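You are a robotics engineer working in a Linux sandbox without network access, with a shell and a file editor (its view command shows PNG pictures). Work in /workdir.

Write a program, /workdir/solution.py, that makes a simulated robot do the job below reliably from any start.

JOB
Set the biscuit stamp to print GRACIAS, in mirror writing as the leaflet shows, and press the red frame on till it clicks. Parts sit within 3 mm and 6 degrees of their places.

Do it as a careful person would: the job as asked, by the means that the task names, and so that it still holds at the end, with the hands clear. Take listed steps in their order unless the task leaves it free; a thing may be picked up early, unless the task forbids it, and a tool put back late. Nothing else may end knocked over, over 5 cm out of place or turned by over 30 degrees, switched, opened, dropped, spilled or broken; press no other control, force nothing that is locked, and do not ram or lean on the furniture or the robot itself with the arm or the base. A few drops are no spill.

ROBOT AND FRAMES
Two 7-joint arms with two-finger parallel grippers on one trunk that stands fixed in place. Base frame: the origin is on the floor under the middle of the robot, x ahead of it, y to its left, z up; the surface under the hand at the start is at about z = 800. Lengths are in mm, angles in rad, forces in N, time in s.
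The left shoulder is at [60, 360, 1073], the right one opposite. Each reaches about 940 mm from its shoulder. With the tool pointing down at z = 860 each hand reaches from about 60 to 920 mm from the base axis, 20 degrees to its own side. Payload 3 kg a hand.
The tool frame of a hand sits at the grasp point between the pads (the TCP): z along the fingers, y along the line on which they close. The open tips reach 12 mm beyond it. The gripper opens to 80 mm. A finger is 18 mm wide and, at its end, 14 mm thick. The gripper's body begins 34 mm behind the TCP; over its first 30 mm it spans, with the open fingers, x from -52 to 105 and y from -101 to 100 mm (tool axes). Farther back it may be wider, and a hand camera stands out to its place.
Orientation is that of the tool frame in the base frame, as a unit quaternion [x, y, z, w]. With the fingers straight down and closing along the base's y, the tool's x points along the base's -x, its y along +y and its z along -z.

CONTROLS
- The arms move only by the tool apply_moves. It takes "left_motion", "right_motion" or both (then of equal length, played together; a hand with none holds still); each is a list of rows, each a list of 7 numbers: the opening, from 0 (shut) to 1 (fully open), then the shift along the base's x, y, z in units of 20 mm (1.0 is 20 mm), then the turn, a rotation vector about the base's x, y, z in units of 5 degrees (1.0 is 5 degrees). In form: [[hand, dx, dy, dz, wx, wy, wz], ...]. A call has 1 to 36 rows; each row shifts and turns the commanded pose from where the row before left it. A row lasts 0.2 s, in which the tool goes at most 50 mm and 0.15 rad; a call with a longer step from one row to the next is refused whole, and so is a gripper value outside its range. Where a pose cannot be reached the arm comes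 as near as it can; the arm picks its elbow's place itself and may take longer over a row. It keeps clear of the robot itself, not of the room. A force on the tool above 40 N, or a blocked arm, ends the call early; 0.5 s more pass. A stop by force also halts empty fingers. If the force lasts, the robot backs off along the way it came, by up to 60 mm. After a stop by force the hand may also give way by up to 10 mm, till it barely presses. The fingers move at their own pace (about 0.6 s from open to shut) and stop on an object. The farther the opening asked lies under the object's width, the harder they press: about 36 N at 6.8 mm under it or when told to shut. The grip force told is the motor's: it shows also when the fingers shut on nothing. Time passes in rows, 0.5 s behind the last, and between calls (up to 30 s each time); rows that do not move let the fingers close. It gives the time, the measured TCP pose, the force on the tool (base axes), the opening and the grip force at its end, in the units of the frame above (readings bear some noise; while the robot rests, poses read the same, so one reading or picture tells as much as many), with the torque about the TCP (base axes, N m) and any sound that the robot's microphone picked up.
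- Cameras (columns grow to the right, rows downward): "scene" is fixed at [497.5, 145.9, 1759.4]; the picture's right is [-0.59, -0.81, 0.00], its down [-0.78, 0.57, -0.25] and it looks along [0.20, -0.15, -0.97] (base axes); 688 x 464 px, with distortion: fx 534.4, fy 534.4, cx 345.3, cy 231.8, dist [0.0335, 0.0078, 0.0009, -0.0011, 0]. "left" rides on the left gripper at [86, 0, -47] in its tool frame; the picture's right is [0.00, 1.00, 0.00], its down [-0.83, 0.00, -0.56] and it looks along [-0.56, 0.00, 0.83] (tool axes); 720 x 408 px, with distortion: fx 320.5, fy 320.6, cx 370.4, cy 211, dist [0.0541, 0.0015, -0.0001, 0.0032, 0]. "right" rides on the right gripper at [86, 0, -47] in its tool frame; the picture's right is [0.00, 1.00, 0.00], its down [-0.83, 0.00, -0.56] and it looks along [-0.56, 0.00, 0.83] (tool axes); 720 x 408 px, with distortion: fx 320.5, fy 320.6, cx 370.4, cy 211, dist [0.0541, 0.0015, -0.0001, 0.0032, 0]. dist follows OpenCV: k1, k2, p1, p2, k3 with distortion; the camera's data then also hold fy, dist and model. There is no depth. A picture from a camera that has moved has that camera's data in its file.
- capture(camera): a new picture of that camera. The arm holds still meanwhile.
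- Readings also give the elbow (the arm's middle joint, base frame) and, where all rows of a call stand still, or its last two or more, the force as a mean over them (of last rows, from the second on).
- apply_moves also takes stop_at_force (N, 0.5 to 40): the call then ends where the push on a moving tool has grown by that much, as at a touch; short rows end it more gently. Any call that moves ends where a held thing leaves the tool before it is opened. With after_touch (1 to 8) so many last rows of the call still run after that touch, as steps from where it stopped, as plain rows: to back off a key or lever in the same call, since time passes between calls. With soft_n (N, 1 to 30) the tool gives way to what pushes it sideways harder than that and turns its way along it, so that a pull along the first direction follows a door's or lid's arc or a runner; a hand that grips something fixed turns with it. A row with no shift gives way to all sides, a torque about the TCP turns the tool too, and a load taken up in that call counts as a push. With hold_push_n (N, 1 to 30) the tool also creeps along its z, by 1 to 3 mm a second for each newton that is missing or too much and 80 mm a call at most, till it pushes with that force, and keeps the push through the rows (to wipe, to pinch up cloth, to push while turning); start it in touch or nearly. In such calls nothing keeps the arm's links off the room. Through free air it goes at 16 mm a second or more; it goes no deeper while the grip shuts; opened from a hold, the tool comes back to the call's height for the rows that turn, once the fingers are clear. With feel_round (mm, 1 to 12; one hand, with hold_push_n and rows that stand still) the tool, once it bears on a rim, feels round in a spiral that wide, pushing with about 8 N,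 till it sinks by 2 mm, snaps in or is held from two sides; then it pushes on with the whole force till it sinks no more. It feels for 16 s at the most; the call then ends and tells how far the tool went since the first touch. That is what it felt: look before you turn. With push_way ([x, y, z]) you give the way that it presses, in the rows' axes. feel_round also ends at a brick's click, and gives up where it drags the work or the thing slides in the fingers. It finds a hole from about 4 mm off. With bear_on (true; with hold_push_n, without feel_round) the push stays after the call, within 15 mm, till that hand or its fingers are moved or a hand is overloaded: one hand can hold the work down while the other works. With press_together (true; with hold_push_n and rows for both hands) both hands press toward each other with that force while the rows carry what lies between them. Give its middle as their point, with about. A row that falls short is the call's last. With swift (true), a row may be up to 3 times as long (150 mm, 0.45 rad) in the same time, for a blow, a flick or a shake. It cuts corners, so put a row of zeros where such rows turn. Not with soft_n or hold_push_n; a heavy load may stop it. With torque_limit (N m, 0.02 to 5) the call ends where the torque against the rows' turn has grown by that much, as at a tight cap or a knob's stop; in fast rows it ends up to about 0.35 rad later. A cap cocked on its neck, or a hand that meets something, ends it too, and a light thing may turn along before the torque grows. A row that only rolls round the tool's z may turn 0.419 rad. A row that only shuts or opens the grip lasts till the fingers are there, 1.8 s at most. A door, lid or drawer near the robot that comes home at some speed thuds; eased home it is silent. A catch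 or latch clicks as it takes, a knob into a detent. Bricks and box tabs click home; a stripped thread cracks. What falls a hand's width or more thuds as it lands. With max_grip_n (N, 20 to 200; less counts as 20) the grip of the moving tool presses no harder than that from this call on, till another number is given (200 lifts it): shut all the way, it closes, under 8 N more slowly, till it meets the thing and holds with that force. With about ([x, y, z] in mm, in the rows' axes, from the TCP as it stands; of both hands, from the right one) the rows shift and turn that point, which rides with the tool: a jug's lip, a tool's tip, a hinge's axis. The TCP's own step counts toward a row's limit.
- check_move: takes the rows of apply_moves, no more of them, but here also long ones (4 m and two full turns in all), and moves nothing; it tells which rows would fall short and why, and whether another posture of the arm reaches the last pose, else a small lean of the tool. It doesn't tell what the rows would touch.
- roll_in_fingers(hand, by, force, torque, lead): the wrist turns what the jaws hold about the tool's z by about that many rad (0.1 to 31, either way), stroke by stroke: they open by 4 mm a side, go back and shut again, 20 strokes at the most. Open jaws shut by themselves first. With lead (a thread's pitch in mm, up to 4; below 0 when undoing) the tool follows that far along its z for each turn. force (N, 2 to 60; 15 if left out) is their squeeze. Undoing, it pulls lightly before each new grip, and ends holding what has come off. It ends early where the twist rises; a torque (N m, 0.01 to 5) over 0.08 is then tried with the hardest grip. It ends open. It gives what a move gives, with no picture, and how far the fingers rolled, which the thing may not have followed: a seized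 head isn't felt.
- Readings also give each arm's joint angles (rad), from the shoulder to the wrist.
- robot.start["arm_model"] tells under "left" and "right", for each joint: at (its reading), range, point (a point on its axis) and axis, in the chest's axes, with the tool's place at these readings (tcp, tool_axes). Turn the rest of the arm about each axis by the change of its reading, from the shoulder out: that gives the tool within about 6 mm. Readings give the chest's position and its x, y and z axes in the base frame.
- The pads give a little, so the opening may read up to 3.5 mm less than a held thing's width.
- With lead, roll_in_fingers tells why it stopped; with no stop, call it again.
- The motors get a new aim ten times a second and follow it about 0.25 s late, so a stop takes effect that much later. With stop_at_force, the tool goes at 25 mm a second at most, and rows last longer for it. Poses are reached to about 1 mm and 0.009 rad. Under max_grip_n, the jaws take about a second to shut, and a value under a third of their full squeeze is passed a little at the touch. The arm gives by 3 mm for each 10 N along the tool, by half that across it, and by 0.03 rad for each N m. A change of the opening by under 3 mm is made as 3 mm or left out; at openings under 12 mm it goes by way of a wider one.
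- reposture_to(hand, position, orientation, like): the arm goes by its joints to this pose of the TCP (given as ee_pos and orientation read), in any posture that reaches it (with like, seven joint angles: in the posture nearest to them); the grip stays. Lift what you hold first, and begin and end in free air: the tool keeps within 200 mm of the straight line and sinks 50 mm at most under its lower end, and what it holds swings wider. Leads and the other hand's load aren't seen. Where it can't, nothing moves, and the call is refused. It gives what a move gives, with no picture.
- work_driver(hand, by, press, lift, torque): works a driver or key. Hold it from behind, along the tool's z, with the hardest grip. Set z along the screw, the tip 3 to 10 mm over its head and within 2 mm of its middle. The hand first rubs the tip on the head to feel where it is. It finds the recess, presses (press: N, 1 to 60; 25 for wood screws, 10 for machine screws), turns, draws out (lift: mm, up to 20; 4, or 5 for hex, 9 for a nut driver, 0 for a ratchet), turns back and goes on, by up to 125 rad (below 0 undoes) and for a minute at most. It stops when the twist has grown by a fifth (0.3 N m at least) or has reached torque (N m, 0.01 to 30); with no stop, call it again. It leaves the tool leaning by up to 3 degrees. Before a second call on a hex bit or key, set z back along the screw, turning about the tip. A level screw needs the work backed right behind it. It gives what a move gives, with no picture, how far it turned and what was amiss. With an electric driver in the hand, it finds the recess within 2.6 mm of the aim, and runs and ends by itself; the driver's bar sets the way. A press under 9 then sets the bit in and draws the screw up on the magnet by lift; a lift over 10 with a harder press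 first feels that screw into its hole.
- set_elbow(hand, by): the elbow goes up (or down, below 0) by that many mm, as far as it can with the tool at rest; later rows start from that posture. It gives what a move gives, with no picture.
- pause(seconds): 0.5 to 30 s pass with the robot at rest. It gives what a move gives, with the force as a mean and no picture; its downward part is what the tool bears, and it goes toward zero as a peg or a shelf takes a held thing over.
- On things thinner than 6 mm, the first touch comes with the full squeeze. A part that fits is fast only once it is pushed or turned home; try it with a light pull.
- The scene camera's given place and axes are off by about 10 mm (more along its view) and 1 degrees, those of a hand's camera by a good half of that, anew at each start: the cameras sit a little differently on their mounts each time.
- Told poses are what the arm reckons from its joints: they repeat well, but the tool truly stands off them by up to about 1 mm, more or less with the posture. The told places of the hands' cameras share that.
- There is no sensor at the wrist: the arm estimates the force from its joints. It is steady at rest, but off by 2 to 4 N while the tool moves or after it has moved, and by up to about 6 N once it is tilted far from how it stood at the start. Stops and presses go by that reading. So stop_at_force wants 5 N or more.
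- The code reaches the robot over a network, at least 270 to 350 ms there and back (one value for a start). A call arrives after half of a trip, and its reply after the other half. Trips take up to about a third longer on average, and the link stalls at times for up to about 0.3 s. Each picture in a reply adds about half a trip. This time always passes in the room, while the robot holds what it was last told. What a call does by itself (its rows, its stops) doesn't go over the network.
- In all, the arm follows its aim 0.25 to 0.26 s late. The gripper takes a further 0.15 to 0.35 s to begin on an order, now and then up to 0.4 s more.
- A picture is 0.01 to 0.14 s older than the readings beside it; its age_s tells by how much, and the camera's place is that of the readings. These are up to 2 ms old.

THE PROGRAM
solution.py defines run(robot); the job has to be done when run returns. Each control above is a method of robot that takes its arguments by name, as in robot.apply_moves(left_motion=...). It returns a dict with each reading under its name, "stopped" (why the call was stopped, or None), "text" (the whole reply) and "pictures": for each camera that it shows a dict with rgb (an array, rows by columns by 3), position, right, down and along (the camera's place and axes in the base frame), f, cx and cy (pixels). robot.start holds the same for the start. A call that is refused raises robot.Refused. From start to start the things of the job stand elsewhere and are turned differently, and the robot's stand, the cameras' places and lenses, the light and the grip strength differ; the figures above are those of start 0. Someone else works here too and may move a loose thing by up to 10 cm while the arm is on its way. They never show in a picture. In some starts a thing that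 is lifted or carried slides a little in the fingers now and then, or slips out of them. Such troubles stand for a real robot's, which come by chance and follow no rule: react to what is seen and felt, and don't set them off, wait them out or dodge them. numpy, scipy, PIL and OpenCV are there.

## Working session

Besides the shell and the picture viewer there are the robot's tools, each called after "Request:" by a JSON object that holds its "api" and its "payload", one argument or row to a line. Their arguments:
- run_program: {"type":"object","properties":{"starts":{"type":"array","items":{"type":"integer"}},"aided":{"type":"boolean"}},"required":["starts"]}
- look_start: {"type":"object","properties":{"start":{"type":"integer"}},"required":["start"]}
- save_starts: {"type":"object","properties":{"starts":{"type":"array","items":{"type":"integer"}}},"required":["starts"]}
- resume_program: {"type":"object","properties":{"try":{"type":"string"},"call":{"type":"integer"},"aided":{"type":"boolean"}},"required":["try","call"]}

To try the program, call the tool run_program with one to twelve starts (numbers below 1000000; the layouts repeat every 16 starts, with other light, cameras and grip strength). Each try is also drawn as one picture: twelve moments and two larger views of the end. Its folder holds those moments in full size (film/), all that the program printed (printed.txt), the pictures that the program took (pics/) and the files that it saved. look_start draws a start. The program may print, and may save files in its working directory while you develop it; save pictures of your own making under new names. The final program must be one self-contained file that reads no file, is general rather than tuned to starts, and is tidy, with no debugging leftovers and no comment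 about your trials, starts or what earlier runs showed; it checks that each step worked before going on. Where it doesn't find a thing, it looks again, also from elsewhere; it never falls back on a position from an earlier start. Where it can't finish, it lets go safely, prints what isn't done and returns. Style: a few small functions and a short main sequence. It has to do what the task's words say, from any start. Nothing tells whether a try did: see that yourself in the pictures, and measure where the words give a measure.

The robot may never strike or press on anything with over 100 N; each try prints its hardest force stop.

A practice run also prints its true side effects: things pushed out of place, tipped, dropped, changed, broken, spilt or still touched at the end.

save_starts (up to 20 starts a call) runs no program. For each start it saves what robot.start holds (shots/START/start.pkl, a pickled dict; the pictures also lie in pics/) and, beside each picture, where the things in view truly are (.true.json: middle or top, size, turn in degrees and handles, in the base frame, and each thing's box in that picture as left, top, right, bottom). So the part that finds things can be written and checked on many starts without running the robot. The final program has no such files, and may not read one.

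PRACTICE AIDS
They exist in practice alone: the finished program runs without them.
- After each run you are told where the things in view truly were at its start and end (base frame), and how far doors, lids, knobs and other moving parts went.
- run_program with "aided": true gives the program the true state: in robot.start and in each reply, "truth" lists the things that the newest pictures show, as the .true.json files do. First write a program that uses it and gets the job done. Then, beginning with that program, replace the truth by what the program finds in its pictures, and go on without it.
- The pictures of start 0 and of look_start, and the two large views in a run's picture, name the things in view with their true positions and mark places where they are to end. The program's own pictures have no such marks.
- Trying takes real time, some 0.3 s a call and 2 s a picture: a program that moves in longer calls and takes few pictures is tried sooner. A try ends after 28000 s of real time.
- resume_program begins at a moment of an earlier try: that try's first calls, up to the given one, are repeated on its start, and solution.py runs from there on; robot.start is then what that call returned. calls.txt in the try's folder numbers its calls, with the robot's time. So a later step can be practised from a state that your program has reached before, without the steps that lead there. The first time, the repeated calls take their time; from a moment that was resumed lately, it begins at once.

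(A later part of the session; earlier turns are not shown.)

View /workdir/v/a.png

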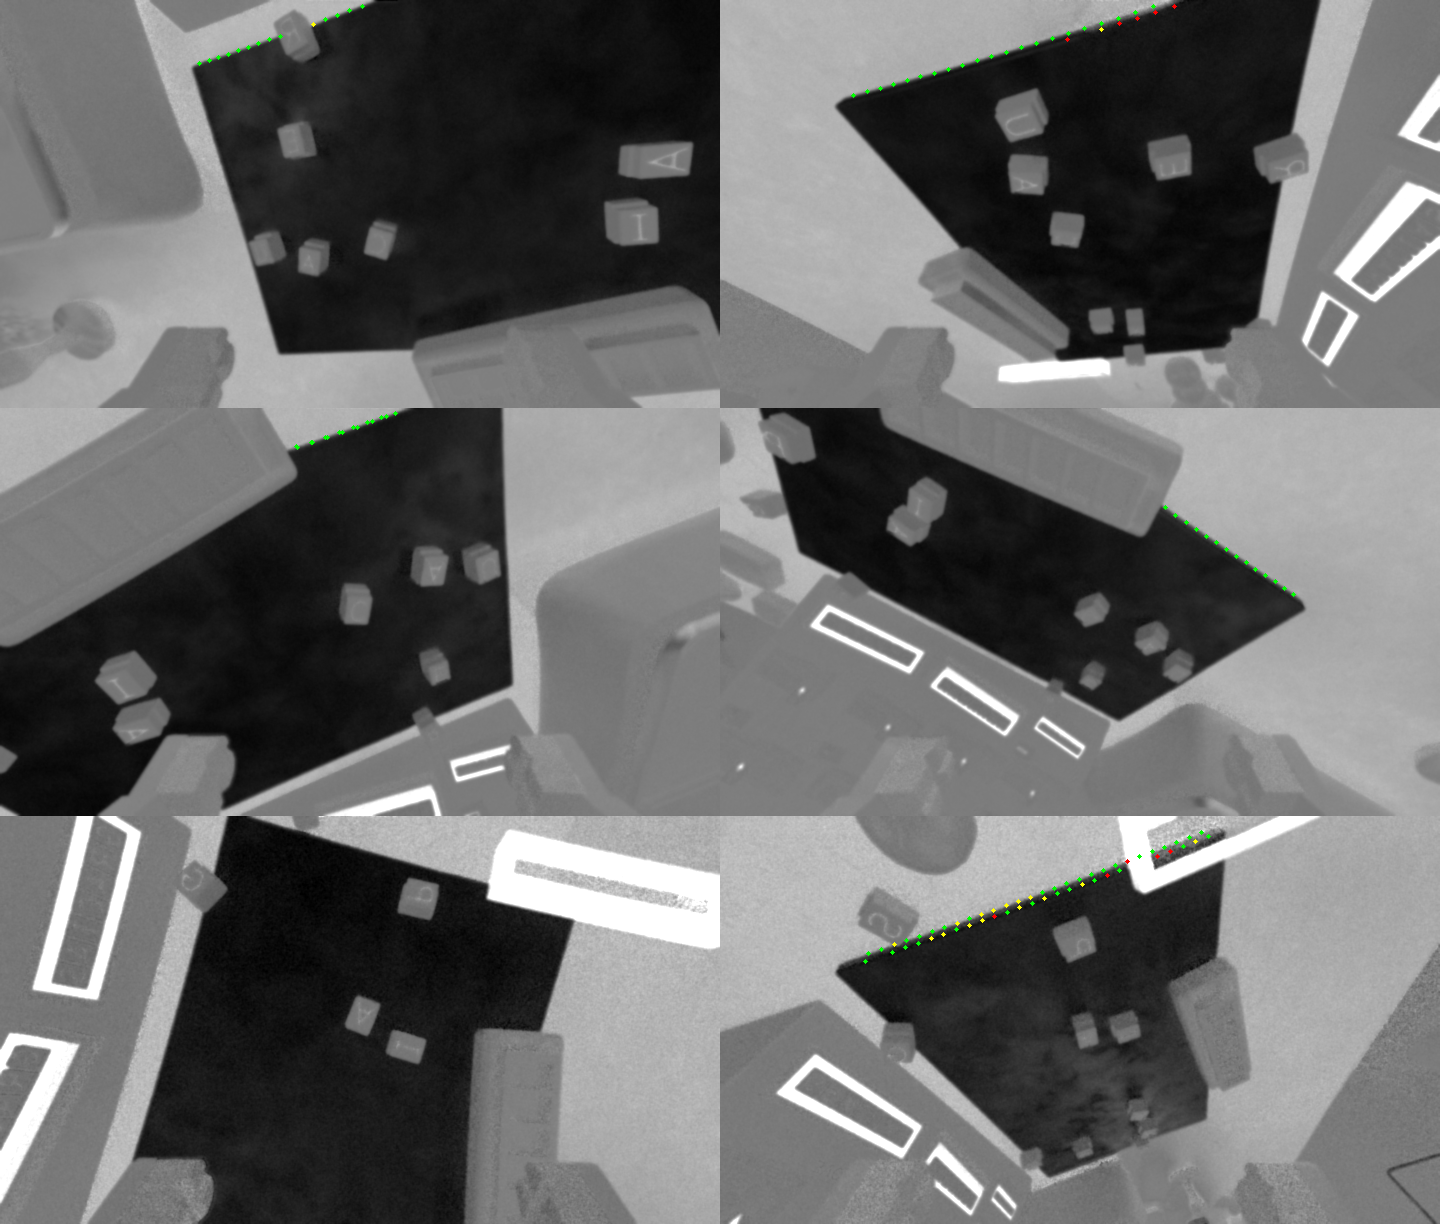

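```bash
cd /workdir && ls && cat src/a_geom.py src/b_view.py
```

```text
dbg.py
devlib.py
fake.py
letters.pkl
m1.pkl
m1.py
m2.py
meas.py
off.py
pics
runs
shots
solution.py
src
start0
t1.py
t2.py
t3.py
t4.py
t5.py
t6.py
things.pkl
tools.py
v
"""Set the biscuit stamp to GRACIAS and press its frame on.

Lengths are in mm, angles in degrees, and poses are 4 x 4 matrices in the base frame.
"""
from itertools import product

import cv2
import numpy as np
from numpy.linalg import inv, norm
from scipy.spatial.transform import Rotation

WORD = "GRACIAS"
TABLE = 800.0


class Trouble(Exception):
    """A step did not go as planned."""


# ---------------------------------------------------------------- geometry

def shift(x=0.0, y=0.0, z=0.0):
    T = np.eye(4)
    T[:3, 3] = x, y, z
    return T


def turn(x=0.0, y=0.0, z=0.0):
    T = np.eye(4)
    T[:3, :3] = cv2.Rodrigues(np.radians([x, y, z]))[0]
    return T


def placed(T, point):
    """The orientation of T at another point."""
    return shift(*(point - T[:3, 3])) @ T


def nudged(T, step):
    """T shifted by step[:3] and turned about its origin by step[3:], in base axes."""
    return placed(turn(*step[3:]) @ T, T[:3, 3] + step[:3])


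def step_between(A, B):
    spin = Rotation.from_matrix(B[:3, :3] @ A[:3, :3].T).as_rotvec()
    return np.r_[B[:3, 3] - A[:3, 3], np.degrees(spin)]


def apply(T, points):
    return np.asarray(points) @ T[:3, :3].T + T[:3, 3]


def dot(a, b):
    return (a * b).sum(-1, keepdims=True)


def unit(a):
    return a / norm(a, axis=-1, keepdims=True)


def lean_of(T):
    """The angle between the z axis of T and straight up."""
    return np.degrees(np.arccos(np.clip(T[2, 2], -1, 1)))


def box(x, y, z0, z1):
    return (-x, -y, z0), (x, y, z1)


def corners(boxes):
    return np.array([c for low, high in boxes for c in product(*zip(low, high))], float)


def lattice(low, high, gap):
    """Points on the faces of a box."""
    axes = [np.linspace(a, b, int(np.ceil((b - a) / gap)) + 1) for a, b in zip(low, high)]
    points = np.array(list(product(*axes)))
    return points[((points == low) | (points == high)).any(1)]


DOWN = turn(y=180)


# ---------------------------------------------------------------- pictures

def sample(image, uv):
    maps = uv.reshape(-1, uv.shape[-2], 2).astype(np.float32)
    values = cv2.remap(image, maps, None, cv2.INTER_LINEAR, borderMode=cv2.BORDER_REPLICATE)
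    return values.reshape(uv.shape[:-1] + image.shape[2:])


def told_pose(picture):
    u, _, vt = np.linalg.svd(np.array([picture[k] for k in ("right", "down", "along")]).T)
    T = shift(*picture["position"])
    T[:3, :3] = u @ vt
    return T


class Camera:
    """A camera, with the corrections for its place and its colour cast."""

    FIRMNESS = (0.3, 0.3, 0.3, 2, 2, 2)

    def __init__(self, robot, name):
        self.robot, self.name, self.mount, self.cast = robot, name, np.eye(4), 0.0

    def look(self):
        return View(self, self.robot.capture(camera=self.name)["pictures"][self.name])


class View:
    """One picture with its geometry."""

    FIRMNESS = (2, 2, 2, 12, 12, 12)

    def __init__(self, camera, picture):
        self.camera, self.told, self.mount = camera, told_pose(picture), np.eye(4)
        self.focal = np.array([picture["f"], picture["fy"]])
        self.centre = np.array([picture["cx"], picture["cy"]])
        self.dist = picture["dist"]
        self.image = cv2.GaussianBlur(picture["rgb"].astype(np.float32), (0, 0), 0.6)
        log = np.log(self.image + 8)
        self.blue = log[..., 2] - log[..., 1]
        self.warmth = log[..., 0] - log[..., 1] + 0.6 * self.blue
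        self.open = np.pad(np.ones(np.subtract(self.blue.shape, 8), np.float32), 4)

    @property
    def pose(self):
        return self.told @ self.camera.mount @ self.mount

    def project(self, points):
        local = apply(inv(self.pose), points)
        x, y = (local[..., i] / np.maximum(local[..., 2], 1) for i in (0, 1))
        k1, k2, p1, p2, k3 = self.dist
        r2 = np.minimum(x * x + y * y, 4)
        gain = 1 + r2 * (k1 + r2 * (k2 + r2 * k3))
        return self.centre + self.focal * np.stack([x * gain + 2 * p1 * x * y + p2 * (r2 + 2 * x * x),
                                                    y * gain + 2 * p2 * x * y + p1 * (r2 + 2 * y * y)], -1)

    def cover(self, points):
        """Mark the outline of these points as not to be looked at."""
        outline = cv2.convexHull(self.project(points).clip(-3000, 3000).astype(np.int32))
        cv2.fillConvexPoly(self.open, outline, 0)

    def shows(self, uv):
        return sample(self.open, uv) > 0.99


def ramp(values, low, high):
    return np.clip((values - low) / (high - low), 0, 1)


def green(view):
    return ramp(view.warmth - view.camera.cast, -0.2, -0.4)


def scarlet(view):
    return ramp(view.warmth - view.camera.cast, 0.4, 0.7)


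def foreign(view):
    """Neither board nor table; nan where the frame is in the way."""
    colour = (1 - green(view)) * ramp(view.warmth - view.camera.cast, 0.2, 0.1)
    return np.where(scarlet(view) > 0.3, np.nan, colour)


def pale(view):
    return foreign(view) * ramp(view.blue, -0.45, -0.3)


def grid(xs, ys, z):
    return np.stack(np.broadcast_arrays(xs[:, None], ys[None], z), -1).astype(float)


# ---------------------------------------------------------------- fitting shapes to edges

def ring(x, y, z, middle=0.0):
    points = [(middle + i * x, j * y, z) for i, j in ((-1, -1), (1, -1), (1, 1), (-1, 1))]
    return [(points[i - 1], points[i]) for i in range(4)]


def posts(x, y, z0, z1):
    return [((i, j, z0), (i, j, z1)) for i in (-x, x) for j in (-y, y)]


class Shape:
    """The boxes that make up a part, and points along the edges that show in the given tone."""

    def __init__(self, boxes, edges, gap, tone=lambda view: view.image):
        self.boxes, self.corners, self.tone = np.array(boxes, float), corners(boxes), tone
        points, ways = [], []
        for a, b in np.array(edges, float):
            count = max(2, round(norm(b - a) / gap))
            points += list(np.linspace(a, b, count + 2)[1:-1])
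            ways += [(b - a) / norm(b - a)] * count
        self.points, self.ways = np.array(points), np.array(ways)


class Thing:
    def __init__(self, shape, pose, letter=None):
        self.shape, self.pose, self.letter = shape, pose, letter

    @property
    def place(self):
        return self.pose[:3, 3]

    def hides(self, points, eye):
        T = inv(self.pose)
        points = apply(T, points)[:, None]
        ray = apply(T, eye) - points + 1e-9
        a, b = (self.shape.boxes[:, 0] + 0.15 - points) / ray, (self.shape.boxes[:, 1] - 0.15 - points) / ray
        enter, leave = np.minimum(a, b).max(2), np.maximum(a, b).min(2)
        return ((leave > np.maximum(enter, 0)) & (enter < 1)).any(1)


BOARD = Shape([box(220, 140, -12, 0)], ring(220, 140, -0.5) + ring(220, 140, -11), 10, lambda v: 150 * v.warmth)
LEAFLET = Shape([box(210, 163, -1, 0)], ring(210, 163, 0), 10, lambda v: 150 * v.warmth)
TILE = Shape([box(9, 13, 0, 11), box(9, 11, 10, 20.7)],
             ring(9, 13, 0) + ring(9, 13, 11)[1::2] + ring(9, 11, 20.7)
             + posts(9, 13, 0, 11) + posts(9, 11, 11, 20.7), 1.5)
BLOCK = Shape([box(95, 28, -39, -12), box(81, 17.5, -13, -0.1)],
              ring(81, 17.5, 0) + [e for i in range(-3, 4) for e in ring(9.5, 13.5, 0, 22 * i)], 3)
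TRAY = Shape(BLOCK.boxes, ring(81, 17.5, 0), 3, lambda v: 150 * v.blue)
FRAME = Shape([((-85.5, -22, 0), (85.5, -12.2, 19.5)), ((-85.5, 12.2, 0), (85.5, 22, 19.5)),
               ((-85.5, -22, 0), (-77, 22, 19.5)), ((77, -22, 0), (85.5, 22, 19.5))],
              ring(85.5, 22, 0) + ring(85.5, 22, 19.5) + ring(77, 12.2, 19.5) + posts(85.5, 22, 0, 19.5), 3)
FRAME_OUTLINE = Shape(FRAME.boxes, ring(85.5, 22, 0) + ring(85.5, 22, 19.5), 4, lambda v: 80 * v.warmth)


def edge_offsets(image, uv, normal, reach):
    """How far along each normal the nearest clear edge lies, and whether there is one."""
    steps = np.arange(-reach - 1, reach + 1.01, 0.5)
    line, side = uv[:, None] + normal[:, None] * steps[:, None], normal[:, None, ::-1] * (-1.2, 1.2)
    profile = sum(sample(image, line + k * side) for k in (-1, 0, 1)).reshape(len(uv), len(steps), -1) / 3
    slope, steps = norm(profile[:, 2:] - profile[:, :-2], axis=2), steps[2:-2]
    a, b, c = slope[:, :-2], slope[:, 1:-1], slope[:, 2:]
    merit = np.where((b >= a) & (b >= c) & (b > 4), np.minimum(b, 25) * np.exp(-(steps / reach) ** 2), 0)
    best = np.arange(len(uv)), merit.argmax(1)
    a, b, c = a[best], b[best], c[best]
    return steps[best[1]] + 0.25 * (a - c) / np.minimum(a - 2 * b + c, -1e-6), merit[best] > 0


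def edge_terms(thing, view, reach, others):
    """Offsets of a thing's edges in a picture, and how they change as the thing moves."""
    points = apply(thing.pose, thing.shape.points)
    uv = view.project(points)
    seen = view.shows(uv)
    for other in [thing] + [o for o in others if o is not thing]:
        seen[seen] = ~other.hides(points[seen], view.pose[:3, 3])
    if not seen.any():
        return np.zeros((0, 3)), np.zeros((0, 3)), np.zeros(0), 0
    points, uv = points[seen], uv[seen]
    slopes = (view.project(points[:, None] + 0.1 * np.eye(3)) - uv[:, None]) / 0.1
    along = np.einsum("ni,nij->nj", thing.shape.ways[seen] @ thing.pose[:3, :3].T, slopes)
    normal = along[:, ::-1] * (1, -1) / norm(along, axis=1)[:, None]
    offset, found = edge_offsets(thing.shape.tone(view), uv, normal, reach)
    return points[found], np.einsum("nij,nj->ni", slopes, normal)[found], offset[found], len(points)


def fit(things, views, reaches, others=(), cameras=(), firmness=(0.1, 0.1, 0.1, 0.05, 0.05, 0.05)):
    """Move things, and the mounts of these cameras or views, till the edges lie on those in the pictures.

    Returns the share of the edge points that then agree.
    """
    first = [t.pose for t in things]
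    prior = np.r_[np.tile(firmness, len(things)), np.ravel([c.FIRMNESS for c in cameras])] ** 2
    for reach in reaches:
        rows, offsets, total = [], [], 0
        for (i, thing), view in product(enumerate(things), views):
            points, slope, offset, count = edge_terms(thing, view, reach, others)
            row = np.zeros((len(points), len(things) + len(cameras), 6))
            row[:, i] = np.c_[slope, np.radians(np.cross(points - thing.place, slope))]
            for j, camera in enumerate(cameras, len(things)):
                if camera in (view, view.camera):
                    axes, eye = view.pose[:3, :3], view.pose[:3, 3]
                    row[:, j] = -np.c_[slope @ axes, np.radians(np.cross(points - eye, slope)) @ axes]
            rows.append(row.reshape(len(points), len(prior)))
            offsets.append(offset)
            total += count
        J, offset = np.concatenate(rows), np.concatenate(offsets)
        gone = np.concatenate([step_between(T, t.pose) for T, t in zip(first, things)]
                              + [step_between(np.eye(4), c.mount) for c in cameras])
        step = np.zeros(len(prior))
        for _ in range(6):
            weight = 1 / (1 + ((offset - J @ step) / max(0.4, reach / 3)) ** 2)
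            step = np.linalg.solve(J.T @ (J * weight[:, None]) + np.diag(prior), J.T @ (weight * offset) - prior * gone)
        for thing, part in zip(things, step.reshape(-1, 6)):
            thing.pose = nudged(thing.pose, part)
        for camera, part in zip(cameras, step.reshape(-1, 6)[len(things):]):
            camera.mount = camera.mount @ nudged(np.eye(4), part)
    return (abs(offset - J @ step) < 0.8).sum() / max(total, 1)
```

```bash
cd /workdir && cat src/c_find.py src/d_arm.py
```

```text
# ---------------------------------------------------------------- finding things

def gather(views, colour, points):
    """How much each point has a colour in each view; nan where it does not show."""
    uvs = [view.project(points) for view in views]
    return np.array([np.where(v.shows(uv), sample(colour(v), uv), np.nan) for v, uv in zip(views, uvs)])


def mean_of(values, weights=1.0):
    weights = np.isfinite(values) * weights
    return (np.nan_to_num(values) * weights).sum(0) / np.maximum(weights.sum(0), 1e-6)


def find_board(views):
    """The green board, with its y axis toward the leaflet."""
    points = grid(np.arange(200, 1200, 2), np.arange(-700, 700, 2), TABLE + 12)
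    mask = cv2.morphologyEx(np.uint8(mean_of(gather(views, green, points)) > 0.5), cv2.MORPH_OPEN, disc(2))
    outlines = cv2.findContours(mask, cv2.RETR_EXTERNAL, cv2.CHAIN_APPROX_SIMPLE)[0]
    (j, i), size, angle = cv2.minAreaRect(max(outlines, key=cv2.contourArea))
    yaw = 90 - angle if size[0] > size[1] else -angle
    poses = [shift(*points[round(i), round(j)]) @ turn(z=yaw + half) for half in (0, 180)]
    beyond = grid(np.arange(-150, 150, 10), np.arange(200, 280, 10), 30)
    return Thing(BOARD, max(poses, key=lambda T: mean_of(gather(views, pale, apply(T, beyond))).mean()))


def calibrate(views, cameras):
    """Find the board, and correct the cameras till all views agree on it."""
    board = find_board([view for view in views if view.camera.name != "scene"])
    fit([board], views, (30, 20, 12, 6, 3, 2, 2), cameras=cameras, firmness=(0.01, 0.01, 3, 10, 10, 0.01))
    fit([board], views, (3, 2, 2), cameras=views, firmness=(10, 10, 10, 30, 30, 30))
    top = apply(board.pose, grid(np.arange(-200, 200, 10), np.arange(-120, 120, 10), 0))
    for camera in cameras:
        camera.cast = np.nanmedian(gather([v for v in views if v.camera is camera], lambda v: v.warmth, top)) + 0.53
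    return board


def best_fit(shape, guesses, views, reaches, others=(), **options):
    """The best of the fits from several first guesses, and the share of its edges that agree."""
    things = [Thing(shape, T) for T in guesses]
    return max(((t, fit([t], views, reaches, others, **options)) for t in things), key=lambda pair: pair[1])


def find_leaflet(views, board):
    """The leaflet, which leans back from a foot behind the board."""
    def standing(x, y):
        return board.pose @ shift(x, y, -9) @ turn(52.4) @ shift(0, 163)

    def contrast(T, inside, outside):
        return np.subtract(*(mean_of(gather(views, pale, apply(T, points))).mean() for points in (inside, outside)))

    foot, sides = grid(np.arange(-160, 160, 8), np.arange(2, 8, 2), 0), grid(np.array([-1, 1]), np.arange(-160, -60, 4), 0)
    y = max(range(140, 260, 3), key=lambda y: contrast(standing(0, y), foot - (0, 163, 0), -foot - (0, 163, 0)))
    x = max(range(-90, 90, 3), key=lambda x: contrast(standing(x, y), sides * (206, 1, 1), sides * (214, 1, 1)))
    leaflet = Thing(LEAFLET, standing(x, y))
    fit([leaflet], views, (5, 3, 2, 2), [board], firmness=(0.3, 0.3, 10, 10, 10, 0.3))
    return leaflet


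def table_map(views, colour, board, leaflet, z, gap, width):
    """A map, in the board's axes, of the things of a colour at height z that are under this width."""
    points = apply(board.pose, grid(np.arange(-480, 480, gap), np.arange(-400, 260, gap), z - board.place[2]))
    local = apply(inv(leaflet.pose), points)
    shown = gather(views, colour, points)
    blank = (local[..., 2] < 2) & (abs(local[..., 0]) < 212) | np.isnan(shown).all(0)
    colours = np.where(blank, 1, mean_of(shown)).astype(np.float32)
    return cv2.morphologyEx(colours, cv2.MORPH_TOPHAT, np.ones((width // gap, width // gap))) * ~blank, points


def find_bar(colours, points, length, width):
    """The pose of the rectangle that stands out best on a map with 2 mm cells."""
    best = -1, None
    for yaw in range(0, 180, 3):
        along, across, _ = np.moveaxis(abs(apply(turn(z=-yaw), grid(*[np.arange(-110, 111, 2)] * 2, 0))), -1, 0)
        inner = (along < length / 2) & (across < width / 2)
        outer = (along < length / 2 + 10) & (across < width / 2 + 10) & ~inner
        scores = cv2.filter2D(colours, -1, inner / inner.sum() - 0.7 * outer / outer.sum())
        if scores.max() > best[0]:
            best = scores.max(), shift(*points[np.unravel_index(scores.argmax(), scores.shape)]) @ turn(z=yaw)
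    way = points[1, 0] - points[0, 0]
    return best[1] @ turn(z=np.degrees(np.arctan2(way[1], way[0])))


def find_block(views, board, leaflet, others):
    T = find_bar(*table_map(views, pale, board, leaflet, TABLE + 42, 2, 80), 164, 38)
    guesses = [T @ shift(z=z) @ turn(y=tilt) for z, tilt in ((-3, 0), (9, 0), (6, 5), (6, -5))]
    block = Thing(BLOCK, best_fit(TRAY, guesses, views, (10, 6, 4, 3, 2), others)[0].pose)
    return block, fit([block], views, (2, 1.5, 1.5), others)


def find_frame(views, board, leaflet, others):
    T = find_bar(*table_map(views, scarlet, board, leaflet, TABLE + 20, 2, 80), 171, 44)
    rests = (-20, 0, 0), (-8, 0, 0), (-13, 16, 0), (-13, -16, 0), (-12, 0, 7), (-12, 0, -7)
    guesses = [T @ shift(z=z) @ turn(a, b) for z, a, b in rests]
    frame = Thing(FRAME, best_fit(FRAME_OUTLINE, guesses, views, (12, 8, 5, 3, 2), others)[0].pose)
    return frame, fit([frame], views, (2, 1.5, 1.5), others)


# ---------------------------------------------------------------- room to move

class Relief:
    """The height of whatever stands on the table, as a map with 1 mm cells."""

    CORNER, SIZE = np.array([-100.0, -900.0]), (1400, 1800)

    def __init__(self, heights=None):
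        self.heights = np.full(self.SIZE, TABLE, np.float32) if heights is None else heights.copy()

    def add(self, points):
        """Fill the outline of these points up to the highest of them."""
        outline = cv2.convexHull(np.round(points[:, 1::-1] - self.CORNER[::-1]).astype(np.int32))
        patch = cv2.fillConvexPoly(np.zeros(self.SIZE, np.uint8), outline, 1) > 0
        self.heights[patch] = np.maximum(self.heights[patch], points[:, 2].max())

    def among(self, things):
        """A copy with these things on it, widened by a narrow and by a wide margin."""
        relief = Relief(self.heights)
        for thing in things:
            for part in thing.shape.boxes:
                relief.add(apply(thing.pose, corners([part])))
        relief.narrow, relief.wide = (cv2.dilate(relief.heights, disc(r)) for r in (2, 8))
        return relief

    def under(self, points, heights):
        """How high the map is under each point."""
        i, j = (np.round(points[..., k] - self.CORNER[k]).astype(int).clip(0, self.SIZE[k] - 1) for k in (0, 1))
        return heights[i, j]

    def room(self, poses, points, heights):
        """For each pose, the least height of its points over the map."""
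        points = points @ poses[:, :3, :3].transpose(0, 2, 1) + poses[:, None, :3, 3]
        return (points[..., 2] - self.under(points, heights)).min(-1)


def disc(radius):
    return cv2.getStructuringElement(cv2.MORPH_ELLIPSE, (2 * radius + 1, 2 * radius + 1))


def finger_points(opening):
    """Points on both fingers in the tool frame; the fingers thicken toward the hand."""
    points = lattice((-9, 0, -34), (9, 1, 12), 6)
    points[:, 1] = opening / 2 + points[:, 1] * np.interp(points[:, 2], (-34, -6, 12), (28, 16, 14))
    return np.r_[points, points * (1, -1, 1)]


HAND = np.concatenate([lattice(*box(21, 102, -46, -34), 14), lattice(*box(32, 102, -100, -46), 28),
                       lattice((-52, -18, -80), (-30, 18, -35), 16), lattice((72, -20, -80), (110, 20, -39), 14),
                       lattice(*box(58, 58, -280, -100), 60)])
JOINT = np.array([(x, y, -55.0 if x or y else -80.0) for x, y in product((-60, 0, 60), repeat=2)])


# ---------------------------------------------------------------- arms

class Arm:
    """One arm with its hand and camera."""

    REACH, UPPER, FORE = 704.0, 326.6, 392.8
    UNITS = np.array([20.0, 20.0, 20.0, 5.0, 5.0, 5.0])

    def __init__(self, robot, name):
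        self.robot, self.name, self.camera = robot, name, Camera(robot, name)
        model = robot.start["arm_model"][name]
        self.shoulder = np.add(robot.start["chest position"], model["point"][0])
        self.side = np.sign(self.shoulder[1])
        self.sense = np.sign([model["axis"][0][2], -np.dot(model["axis"][6], model["tool_axes"][2])])
        self.twists = np.sort(np.degrees(model["range"][6]) * self.sense[1]) + (16, -16)
        self.read(robot.start)
        self.eye = inv(self.pose) @ told_pose(robot.start["pictures"][name])
        self.aim, self.settled, self.opening = self.pose, 3, 80.0

    def read(self, reply):
        self.pose = shift(*reply[self.name + "_ee_pos"])
        self.pose[:3, :3] = Rotation.from_quat(reply[self.name + "_orientation"]).as_matrix()
        self.width, self.joints, self.text = reply[self.name + "_width"], reply[self.name + "_joint angles"], reply["text"]

    def look(self):
        view = self.camera.look()
        self.pose = view.told @ inv(self.eye)
        for finger in np.split(finger_points(self.width), 2):
            view.cover(apply(self.pose, finger))
        return view

    def bearing(self, poses):
        return np.degrees(np.arctan2(poses[:, 1, 3] - self.shoulder[1], poses[:, 0, 3] - self.shoulder[0]))

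    def coordinates(self, poses):
        """Place, swing from straight down, and yaw as the wrist can take it."""
        spin = Rotation.from_matrix(poses[:, :3, :3] @ DOWN[:3, :3])
        yaw = 2 * np.arctan2(*spin.as_quat()[:, 2:].T)
        swing = (spin * Rotation.from_rotvec(np.outer(-yaw, (0, 0, 1)))).as_rotvec()
        least = self.bearing(poses) + self.twists.mean() - 180
        return np.c_[poses[:, :3, 3], np.degrees(swing[:, :2]), least + (np.degrees(yaw) - least) % 360]

    def posture(self, poses):
        """For each pose, wrist, elbow and forearm axis with the elbow on top."""
        axis = poses[:, :3, 2]
        knuckle = poses[:, :3, 3] - 207 * axis
        forearm = knuckle - self.shoulder
        for _ in range(4):
            wrist = knuckle - 88 * unit(forearm - axis * dot(forearm, axis))
            span, out = norm(wrist - self.shoulder, axis=1)[:, None], unit(wrist - self.shoulder)
            up = unit((0, 0, 1) - out * out[:, 2:])
            run = (span ** 2 + self.UPPER ** 2 - self.FORE ** 2) / (2 * span)
            rise = np.sqrt(np.maximum(self.UPPER ** 2 - run ** 2, 0))
            slope = np.arctan2(rise, span - run) + 0.21
            forearm = out * np.cos(slope) - up * np.sin(slope)
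        return wrist, self.shoulder + out * run + up * rise, forearm

    def slack(self, poses):
        """For each pose, what is left to the arm's nearest limit, in mm or degrees."""
        wrist, _, forearm = self.posture(poses)
        span = norm(wrist - self.shoulder, axis=1)
        bend = np.degrees(np.arccos(dot(forearm, poses[:, :3, 2])[:, 0]))
        twist = np.degrees(np.arctan2(dot(forearm, poses[:, :3, 1]), -dot(forearm, poses[:, :3, 0])))[:, 0]
        twist = (-twist - self.twists.mean() + 180) % 360 + self.twists.mean() - 180
        plain = self.coordinates(poses)[:, 5] - self.bearing(poses)
        return np.min([self.REACH - span, span - 260, bend - 24, 50 - abs(twist - plain),
                       twist - self.twists[0], self.twists[1] - twist], 0)

    def room(self, poses, relief, opening):
        """For each pose, how far fingers, hand and arm stay above everything, margins taken off."""
        wrist, elbow, _ = self.posture(poses)
        links = np.r_[np.linspace(wrist, elbow, 9), np.linspace(elbow, self.shoulder, 7)[1:4]][:, :, None] + JOINT
        return np.min([relief.room(poses, finger_points(opening), relief.narrow) - 1.5,
                       relief.room(poses, HAND, relief.wide) - 3,
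                       (links[..., 2] - relief.under(links, relief.wide)).min((0, 2))], 0)

    @staticmethod
    def line(stops, detail=1):
        """Poses along straight lines through these coordinates, so many to a row."""
        steps = []
        for a, b in zip(stops, stops[1:]):
            rows = max(norm((b - a)[:3]) / 40, (norm((b - a)[3:5]) + abs(b - a)[5]) / 7.5, 1)
            steps += list(np.linspace(a, b, detail * int(np.ceil(rows)) + 1)[1:])
        return np.array([shift(*q[:3]) @ turn(*q[3:5]) @ turn(z=q[5]) @ DOWN for q in steps])

    def route(self, goal, relief, load):
        """The shortest of a few ways to the goal that keeps the hand and the points of its load clear."""
        ends = self.coordinates(np.array([self.pose, goal]))
        ways = [ends]
        for height, inset in product((890, 920, 960, 1020, 1110, 1160), (0, 0.12, 0.3)):
            over = [np.r_[q[:2] + inset * (self.shoulder[:2] - q[:2]), max(q[2], height), q[3:]] for q in ends]
            erect = [q * (1, 1, 1, 0, 0, 1) for q in over]
            ways += [[ends[0], *over, ends[1]], [ends[0], *erect, ends[1]]]
        for way in sorted(ways, key=lambda w: abs(np.diff(w, axis=0)).sum()):
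            poses = np.r_[[self.pose], self.line(way, 4)]
            room = self.room(poses, relief, self.width)
            if load is not None:
                room = np.minimum(room, relief.room(poses, load, relief.wide))
            gone = np.r_[0, norm(np.diff(poses[:, :3, 3], axis=0), axis=1).cumsum()]
            need = np.minimum(np.minimum(room[0] + gone / 8, room[-1] + (gone[-1] - gone) / 8) - 1, 14)
            if (room >= need).all() and self.slack(poses).min() > min(-8, self.slack(poses[:1])[0] - 1):
                return self.line(way)
        raise Trouble("the %s hand finds no free way" % self.name)

    def follow(self, poses, **options):
        """Move through the poses, one a row, and tell whether the arm came through unhindered."""
        rows = []
        for T in [*poses, poses[-1]]:
            step = np.round(step_between(self.aim, T) / self.UNITS, 2)
            self.aim = nudged(self.aim, step * self.UNITS)
            rows.append([self.opening / 80, *step.tolist()])
        for first in range(0, len(rows), 36):
            reply = self.robot.apply_moves(**{self.name + "_motion": rows[first:first + 36]}, **options)
            self.read(reply)
            if reply["stopped"] or "out of reach" in self.text:
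                self.aim, self.settled = self.pose, 0
                return False
        # Rows count from the commanded pose, which is not told: it is averaged from the readings.
        self.settled = min(self.settled + 1, 4)
        self.aim = nudged(self.aim, step_between(self.aim, self.pose) / self.settled)
        return True

    def unwind(self, relief):
        """Bring an elbow that has strayed back on top, where there is room for it."""
        stray, here = abs(self.joints[2]), self.pose[None]
        if stray < 0.35 or self.room(here, relief, self.width)[0] < 20 + 40 * stray ** 2:
            return
        bearing = self.bearing(here)[0]
        first, last = np.radians([bearing, self.coordinates(here)[0, 5] - bearing]) * self.sense
        try:
            self.read(self.robot.reposture_to(
                hand=self.name, position=self.pose[:3, 3].tolist(), like=[first, 0.3, 0, self.joints[3], 0, 1.3, last],
                orientation=Rotation.from_matrix(self.pose[:3, :3]).as_quat().tolist()))
            self.aim, self.settled = self.pose, 0
        except self.robot.Refused:
            pass

    def go(self, goal, relief, load=None):
        """Move to the goal through free air."""
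        for _ in range(2):
            self.follow(self.route(goal, relief, load))
            self.unwind(relief)
            if norm(step_between(self.pose, goal)) < 4:
                return
        raise Trouble("the %s hand did not get where it should" % self.name)

    def slide(self, goal, **options):
        """Move straight to the goal."""
        return self.follow(self.line(self.coordinates(np.array([self.pose, goal]))), **options)

    def grip(self, opening):
        self.opening = opening
        self.read(self.robot.apply_moves(**{self.name + "_motion": [[opening / 80, 0, 0, 0, 0, 0, 0]]}))

    def park(self, relief):
        self.go(shift(620, 480 * self.side, 1130) @ turn(z=-90 * self.side) @ DOWN, relief)

    def lookouts(self, point, distances, relief):
        """Poses within reach from which the camera looks at the point."""
        poses = []
        for distance, yaw, pitch, roll in product(distances, range(0, 360, 15), (-10, 5, 20, 34), (-15, 0, 15)):
            T = turn(z=yaw) @ DOWN @ turn(roll, pitch)
            poses.append(placed(T, point - apply(T @ self.eye, (0, 0, distance))))
        poses = np.array(poses)
        poses = poses[self.slack(poses) > 5]
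        return poses[self.room(poses, relief, self.width) > 20] if len(poses) else poses
```

```bash
cd /workdir && cat src/x_survey.py off.py t3.py tools.py fake.py
```

```text
import pickle
def rough_relief(board):
    relief = Relief()
    relief.add(apply(board.pose, corners([box(700, 400, 0, 110)])))
    for d in range(0, 200, 10):
        relief.add(apply(board.pose, corners([((-235, 140 + d, 0), (255, 400, min(d * 1.38 + 10, 260)))])))
    return relief.among([])


def varied(poses, count):
    """A few of the poses whose orientations differ most."""
    flat = poses[:, :3, :3].reshape(-1, 9)
    chosen = [poses[:, 2, 0].argmax()]
    while len(chosen) < count:
        chosen.append(norm(flat[:, None] - flat[chosen], axis=2).min(1).argmax())
    return poses[chosen]


def run(robot):
    LOG = []
    cap = robot.capture
    class R:
        start = robot.start
        def capture(s, camera):
            r = cap(camera=camera); LOG.append(dict(cam=camera, pic=r['pictures'][camera], truth=r.get('truth'), r=s.last)); return r
        def apply_moves(s, **k):
            r = robot.apply_moves(**k); s.last = {k: v for k, v in r.items() if k not in ('pictures', 'truth')}
            if r['stopped'] or 'reach' in r['text']: print('!!', [l for l in r['text'].split('\n') if 'reach' in l], r['stopped'])
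            return r
        Refused = robot.Refused
        def reposture_to(s, **k):
            print('rp', s.last[k['hand'] + '_joint angles'][2], end=' ')
            return robot.reposture_to(**k)
    rb = R()
    arms = [Arm(rb, n) for n in ('left', 'right')]
    scene = Camera(rb, 'scene')
    empty = Relief().among([])
    for arm in arms:
        arm.park(empty)
    board = find_board(scene.look())
    relief = rough_relief(board)
    try:
        for arm in arms:
            poses = varied(arm.lookouts(board.place + (0, 90 * arm.side, 0), (270, 330), relief), 5)
            poses = poses[arm.coordinates(poses)[:, 5].argsort()[::int(arm.side)]]
            for T in poses:
                arm.go(T, relief)
                e = step_between(T, arm.pose)
                arm.look()
            arm.park(relief)
    finally:
        pickle.dump(dict(log=LOG, board=board.pose, start={k: v for k, v in robot.start.items()}), open('log.pkl', 'wb'))
# offline harness
import pickle, glob, types, numpy as np, cv2, time
from tools import montage, truth
np.set_printoptions(suppress=True,precision=2,linewidth=200)
def lib(parts='a_geom b_view c_find d_arm'):
    S=types.ModuleType('S')
    for p in parts.split(): exec(compile(open(f'/workdir/src/{p}.py').read(),p+'.py','exec'),S.__dict__)
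    return S
SURV={0:'009',3:'009',**{n:'012' for n in (1,4,5,6,7,8,10,11,12,13,14)}}
def survey(S,n):
    D=pickle.load(open(f'runs/{SURV[n]}_start{n}/log.pkl','rb'))
    class R:
        start=D['start']
        def capture(s,camera): return dict(pictures={camera:s.pic})
    r=R(); arms={k:S.Arm(r,k) for k in('left','right')}; scene=S.Camera(r,'scene'); views=[]; T={}
    for l in D['log']:
        r.pic=l['pic']
        if l['cam']=='scene': views.append(scene.look())
        else: arms[l['cam']].read(l['r']); views.append(arms[l['cam']].look())
        for t in l['truth']: T[(t['name'],tuple(np.round(np.array(t['centre'])/5)))]=t
    return views,[arms['left'].camera,arms['right'].camera,scene],list(T.values()),arms
def overlay(S,v,things,sc=3,pad=12,crop=True,col=(255,0,255)):
    im=cv2.resize(v.image,None,fx=sc,fy=sc,interpolation=cv2.INTER_CUBIC).clip(0,255).astype(np.uint8); U=[]
    for t in things:
        P=S.apply(t.pose,t.shape.points); u=v.project(P); U.append(u); u=u[~t.hides(P,v.pose[:3,3])]
        for p in u:
            if abs(p).max()<5000: cv2.circle(im,tuple(np.round((p+.5)*sc-.5).astype(int)),1 if sc>3 else 0,col,-1)
    if not crop: return im
    u=np.concatenate(U); lo=np.maximum(u.min(0)-pad,0); hi=np.maximum(u.max(0)+pad,lo+5)
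    return im[int(lo[1]*sc):int(hi[1]*sc),int(lo[0]*sc):int(hi[0]*sc)]
def restore(S,n):
    V,C,T,A=survey(S,n); m,b,lf,bl,fr=pickle.load(open('things.pkl','rb'))[n]
    for c,(mt,cast) in zip(C,m): c.mount,c.cast=mt,cast
    for v,mt in zip(V,m[3:]): v.mount=mt
    return V,C,T,A,S.Thing(S.BOARD,b),S.Thing(S.LEAFLET,lf),S.Thing(S.BLOCK,bl),S.Thing(S.FRAME,fr)
def fitw(im,w,h):
    if im.size==0: return np.zeros((h,w,3),np.uint8)
    k=min(w/im.shape[1],h/im.shape[0]); return cv2.resize(im,None,fx=k,fy=k,interpolation=cv2.INTER_AREA if k<1 else cv2.INTER_CUBIC)
from off import *
S=lib(); ims=[]; out={}
def yt(T): return np.round([np.degrees(np.arctan2(T[1,0],T[0,0])),S.lean_of(T)],1)
for n in SURV:
    V,C,T,A=survey(S,n); t0=time.time()
    b=S.calibrate(V,C); t1=time.time()
    lf=S.find_leaflet(V,b); t2=time.time()
    bl,q=S.find_block(V,b,lf,[]); t3=time.time()
    fr,qf=S.find_frame(V,b,lf,[bl]); t4=time.time()
    tr={t['name']:t for t in T}
    print(n,'cast',np.array([c.cast for c in C]),'leaf',S.apply(S.inv(b.pose)@lf.pose,(0,-163,0)),round(S.lean_of(lf.pose),1),np.diff([t0,t1,t2,t3,t4]).round(1))
    for nm,th,qq,c in(('stamp block',bl,q,(0,0,-19.5)),('stamp frame',fr,qf,(0,0,9.75))):
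        print('    ',nm,round(qq,2),S.apply(th.pose,c)-tr[nm]['centre'],yt(th.pose),tr[nm]['yaw'],tr[nm]['tilt'])
    out[n]=([(c.mount,c.cast) for c in C]+[v.mount for v in V],b.pose,lf.pose,bl.pose,fr.pose)
pickle.dump(out,open('things.pkl','wb'))
import pickle, json, numpy as np, cv2
from PIL import Image
def load(s): return pickle.load(open(f'shots/{s}/start.pkl','rb'))
def truth(s):
    T={}
    out=[]
    for c in ['scene','left','right']:
        for t in json.load(open(f'shots/{s}/pics/000_{c}.true.json'))['things']:
            k=(t['name'],tuple(t['centre']))
            if k not in T: T[k]=t; out.append(t)
    return out
def montage(ims,cols,name,scale=1):
    h=max(i.shape[0] for i in ims); w=max(i.shape[1] for i in ims)
    rows=(len(ims)+cols-1)//cols
    M=np.zeros((rows*h,cols*w,3),np.uint8)
    for k,i in enumerate(ims):
        if i.ndim==2: i=np.dstack([i]*3)
        M[(k//cols)*h:(k//cols)*h+i.shape[0],(k%cols)*w:(k%cols)*w+i.shape[1]]=i
    if scale!=1: M=cv2.resize(M,None,fx=scale,fy=scale,interpolation=cv2.INTER_CUBIC)
    Image.fromarray(M).save(name)
# kinematic stand-in for dry runs
import numpy as np, pickle
from scipy.spatial.transform import Rotation as Rot
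class Fake:
    class Refused(Exception): pass
    def __init__(s,n):
        s.start=pickle.load(open(f'shots/{n}/start.pkl','rb')); s.r={k:v for k,v in s.start.items() if k not in('pictures','arm_model')}; s.t=0
    def apply_moves(s,**k):
        for h in('left','right'):
            if h+'_motion' in k:
                p=np.array(s.r[h+'_ee_pos'],float); R=Rot.from_quat(s.r[h+'_orientation'])
                for r in k[h+'_motion']:
                    assert np.linalg.norm(r[1:4])*20<=50 and np.radians(np.linalg.norm(r[4:])*5)<=.15,r
                    p+=np.array(r[1:4])*20; R=Rot.from_rotvec(np.radians(np.array(r[4:])*5))*R; s.t+=.2
                s.t+=.8; s.r=dict(s.r); s.r[h+'_ee_pos']=list(p); s.r[h+'_orientation']=list(R.as_quat()); s.r['clock']=round(s.t,1); s.r['text']=''
        return s.r
    def capture(s,camera):
        pic=dict(s.start['pictures'][camera])
        if camera!='scene':
            D=Rot.from_quat(s.r[camera+'_orientation'])*Rot.from_quat(s.start[camera+'_orientation']).inv()
            pic['position']=s.r[camera+'_ee_pos']+D.apply(np.subtract(pic['position'],s.start[camera+'_ee_pos']))
            for k in('right','down','along'): pic[k]=D.apply(pic[k])
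        return dict(pictures={camera:pic})
```

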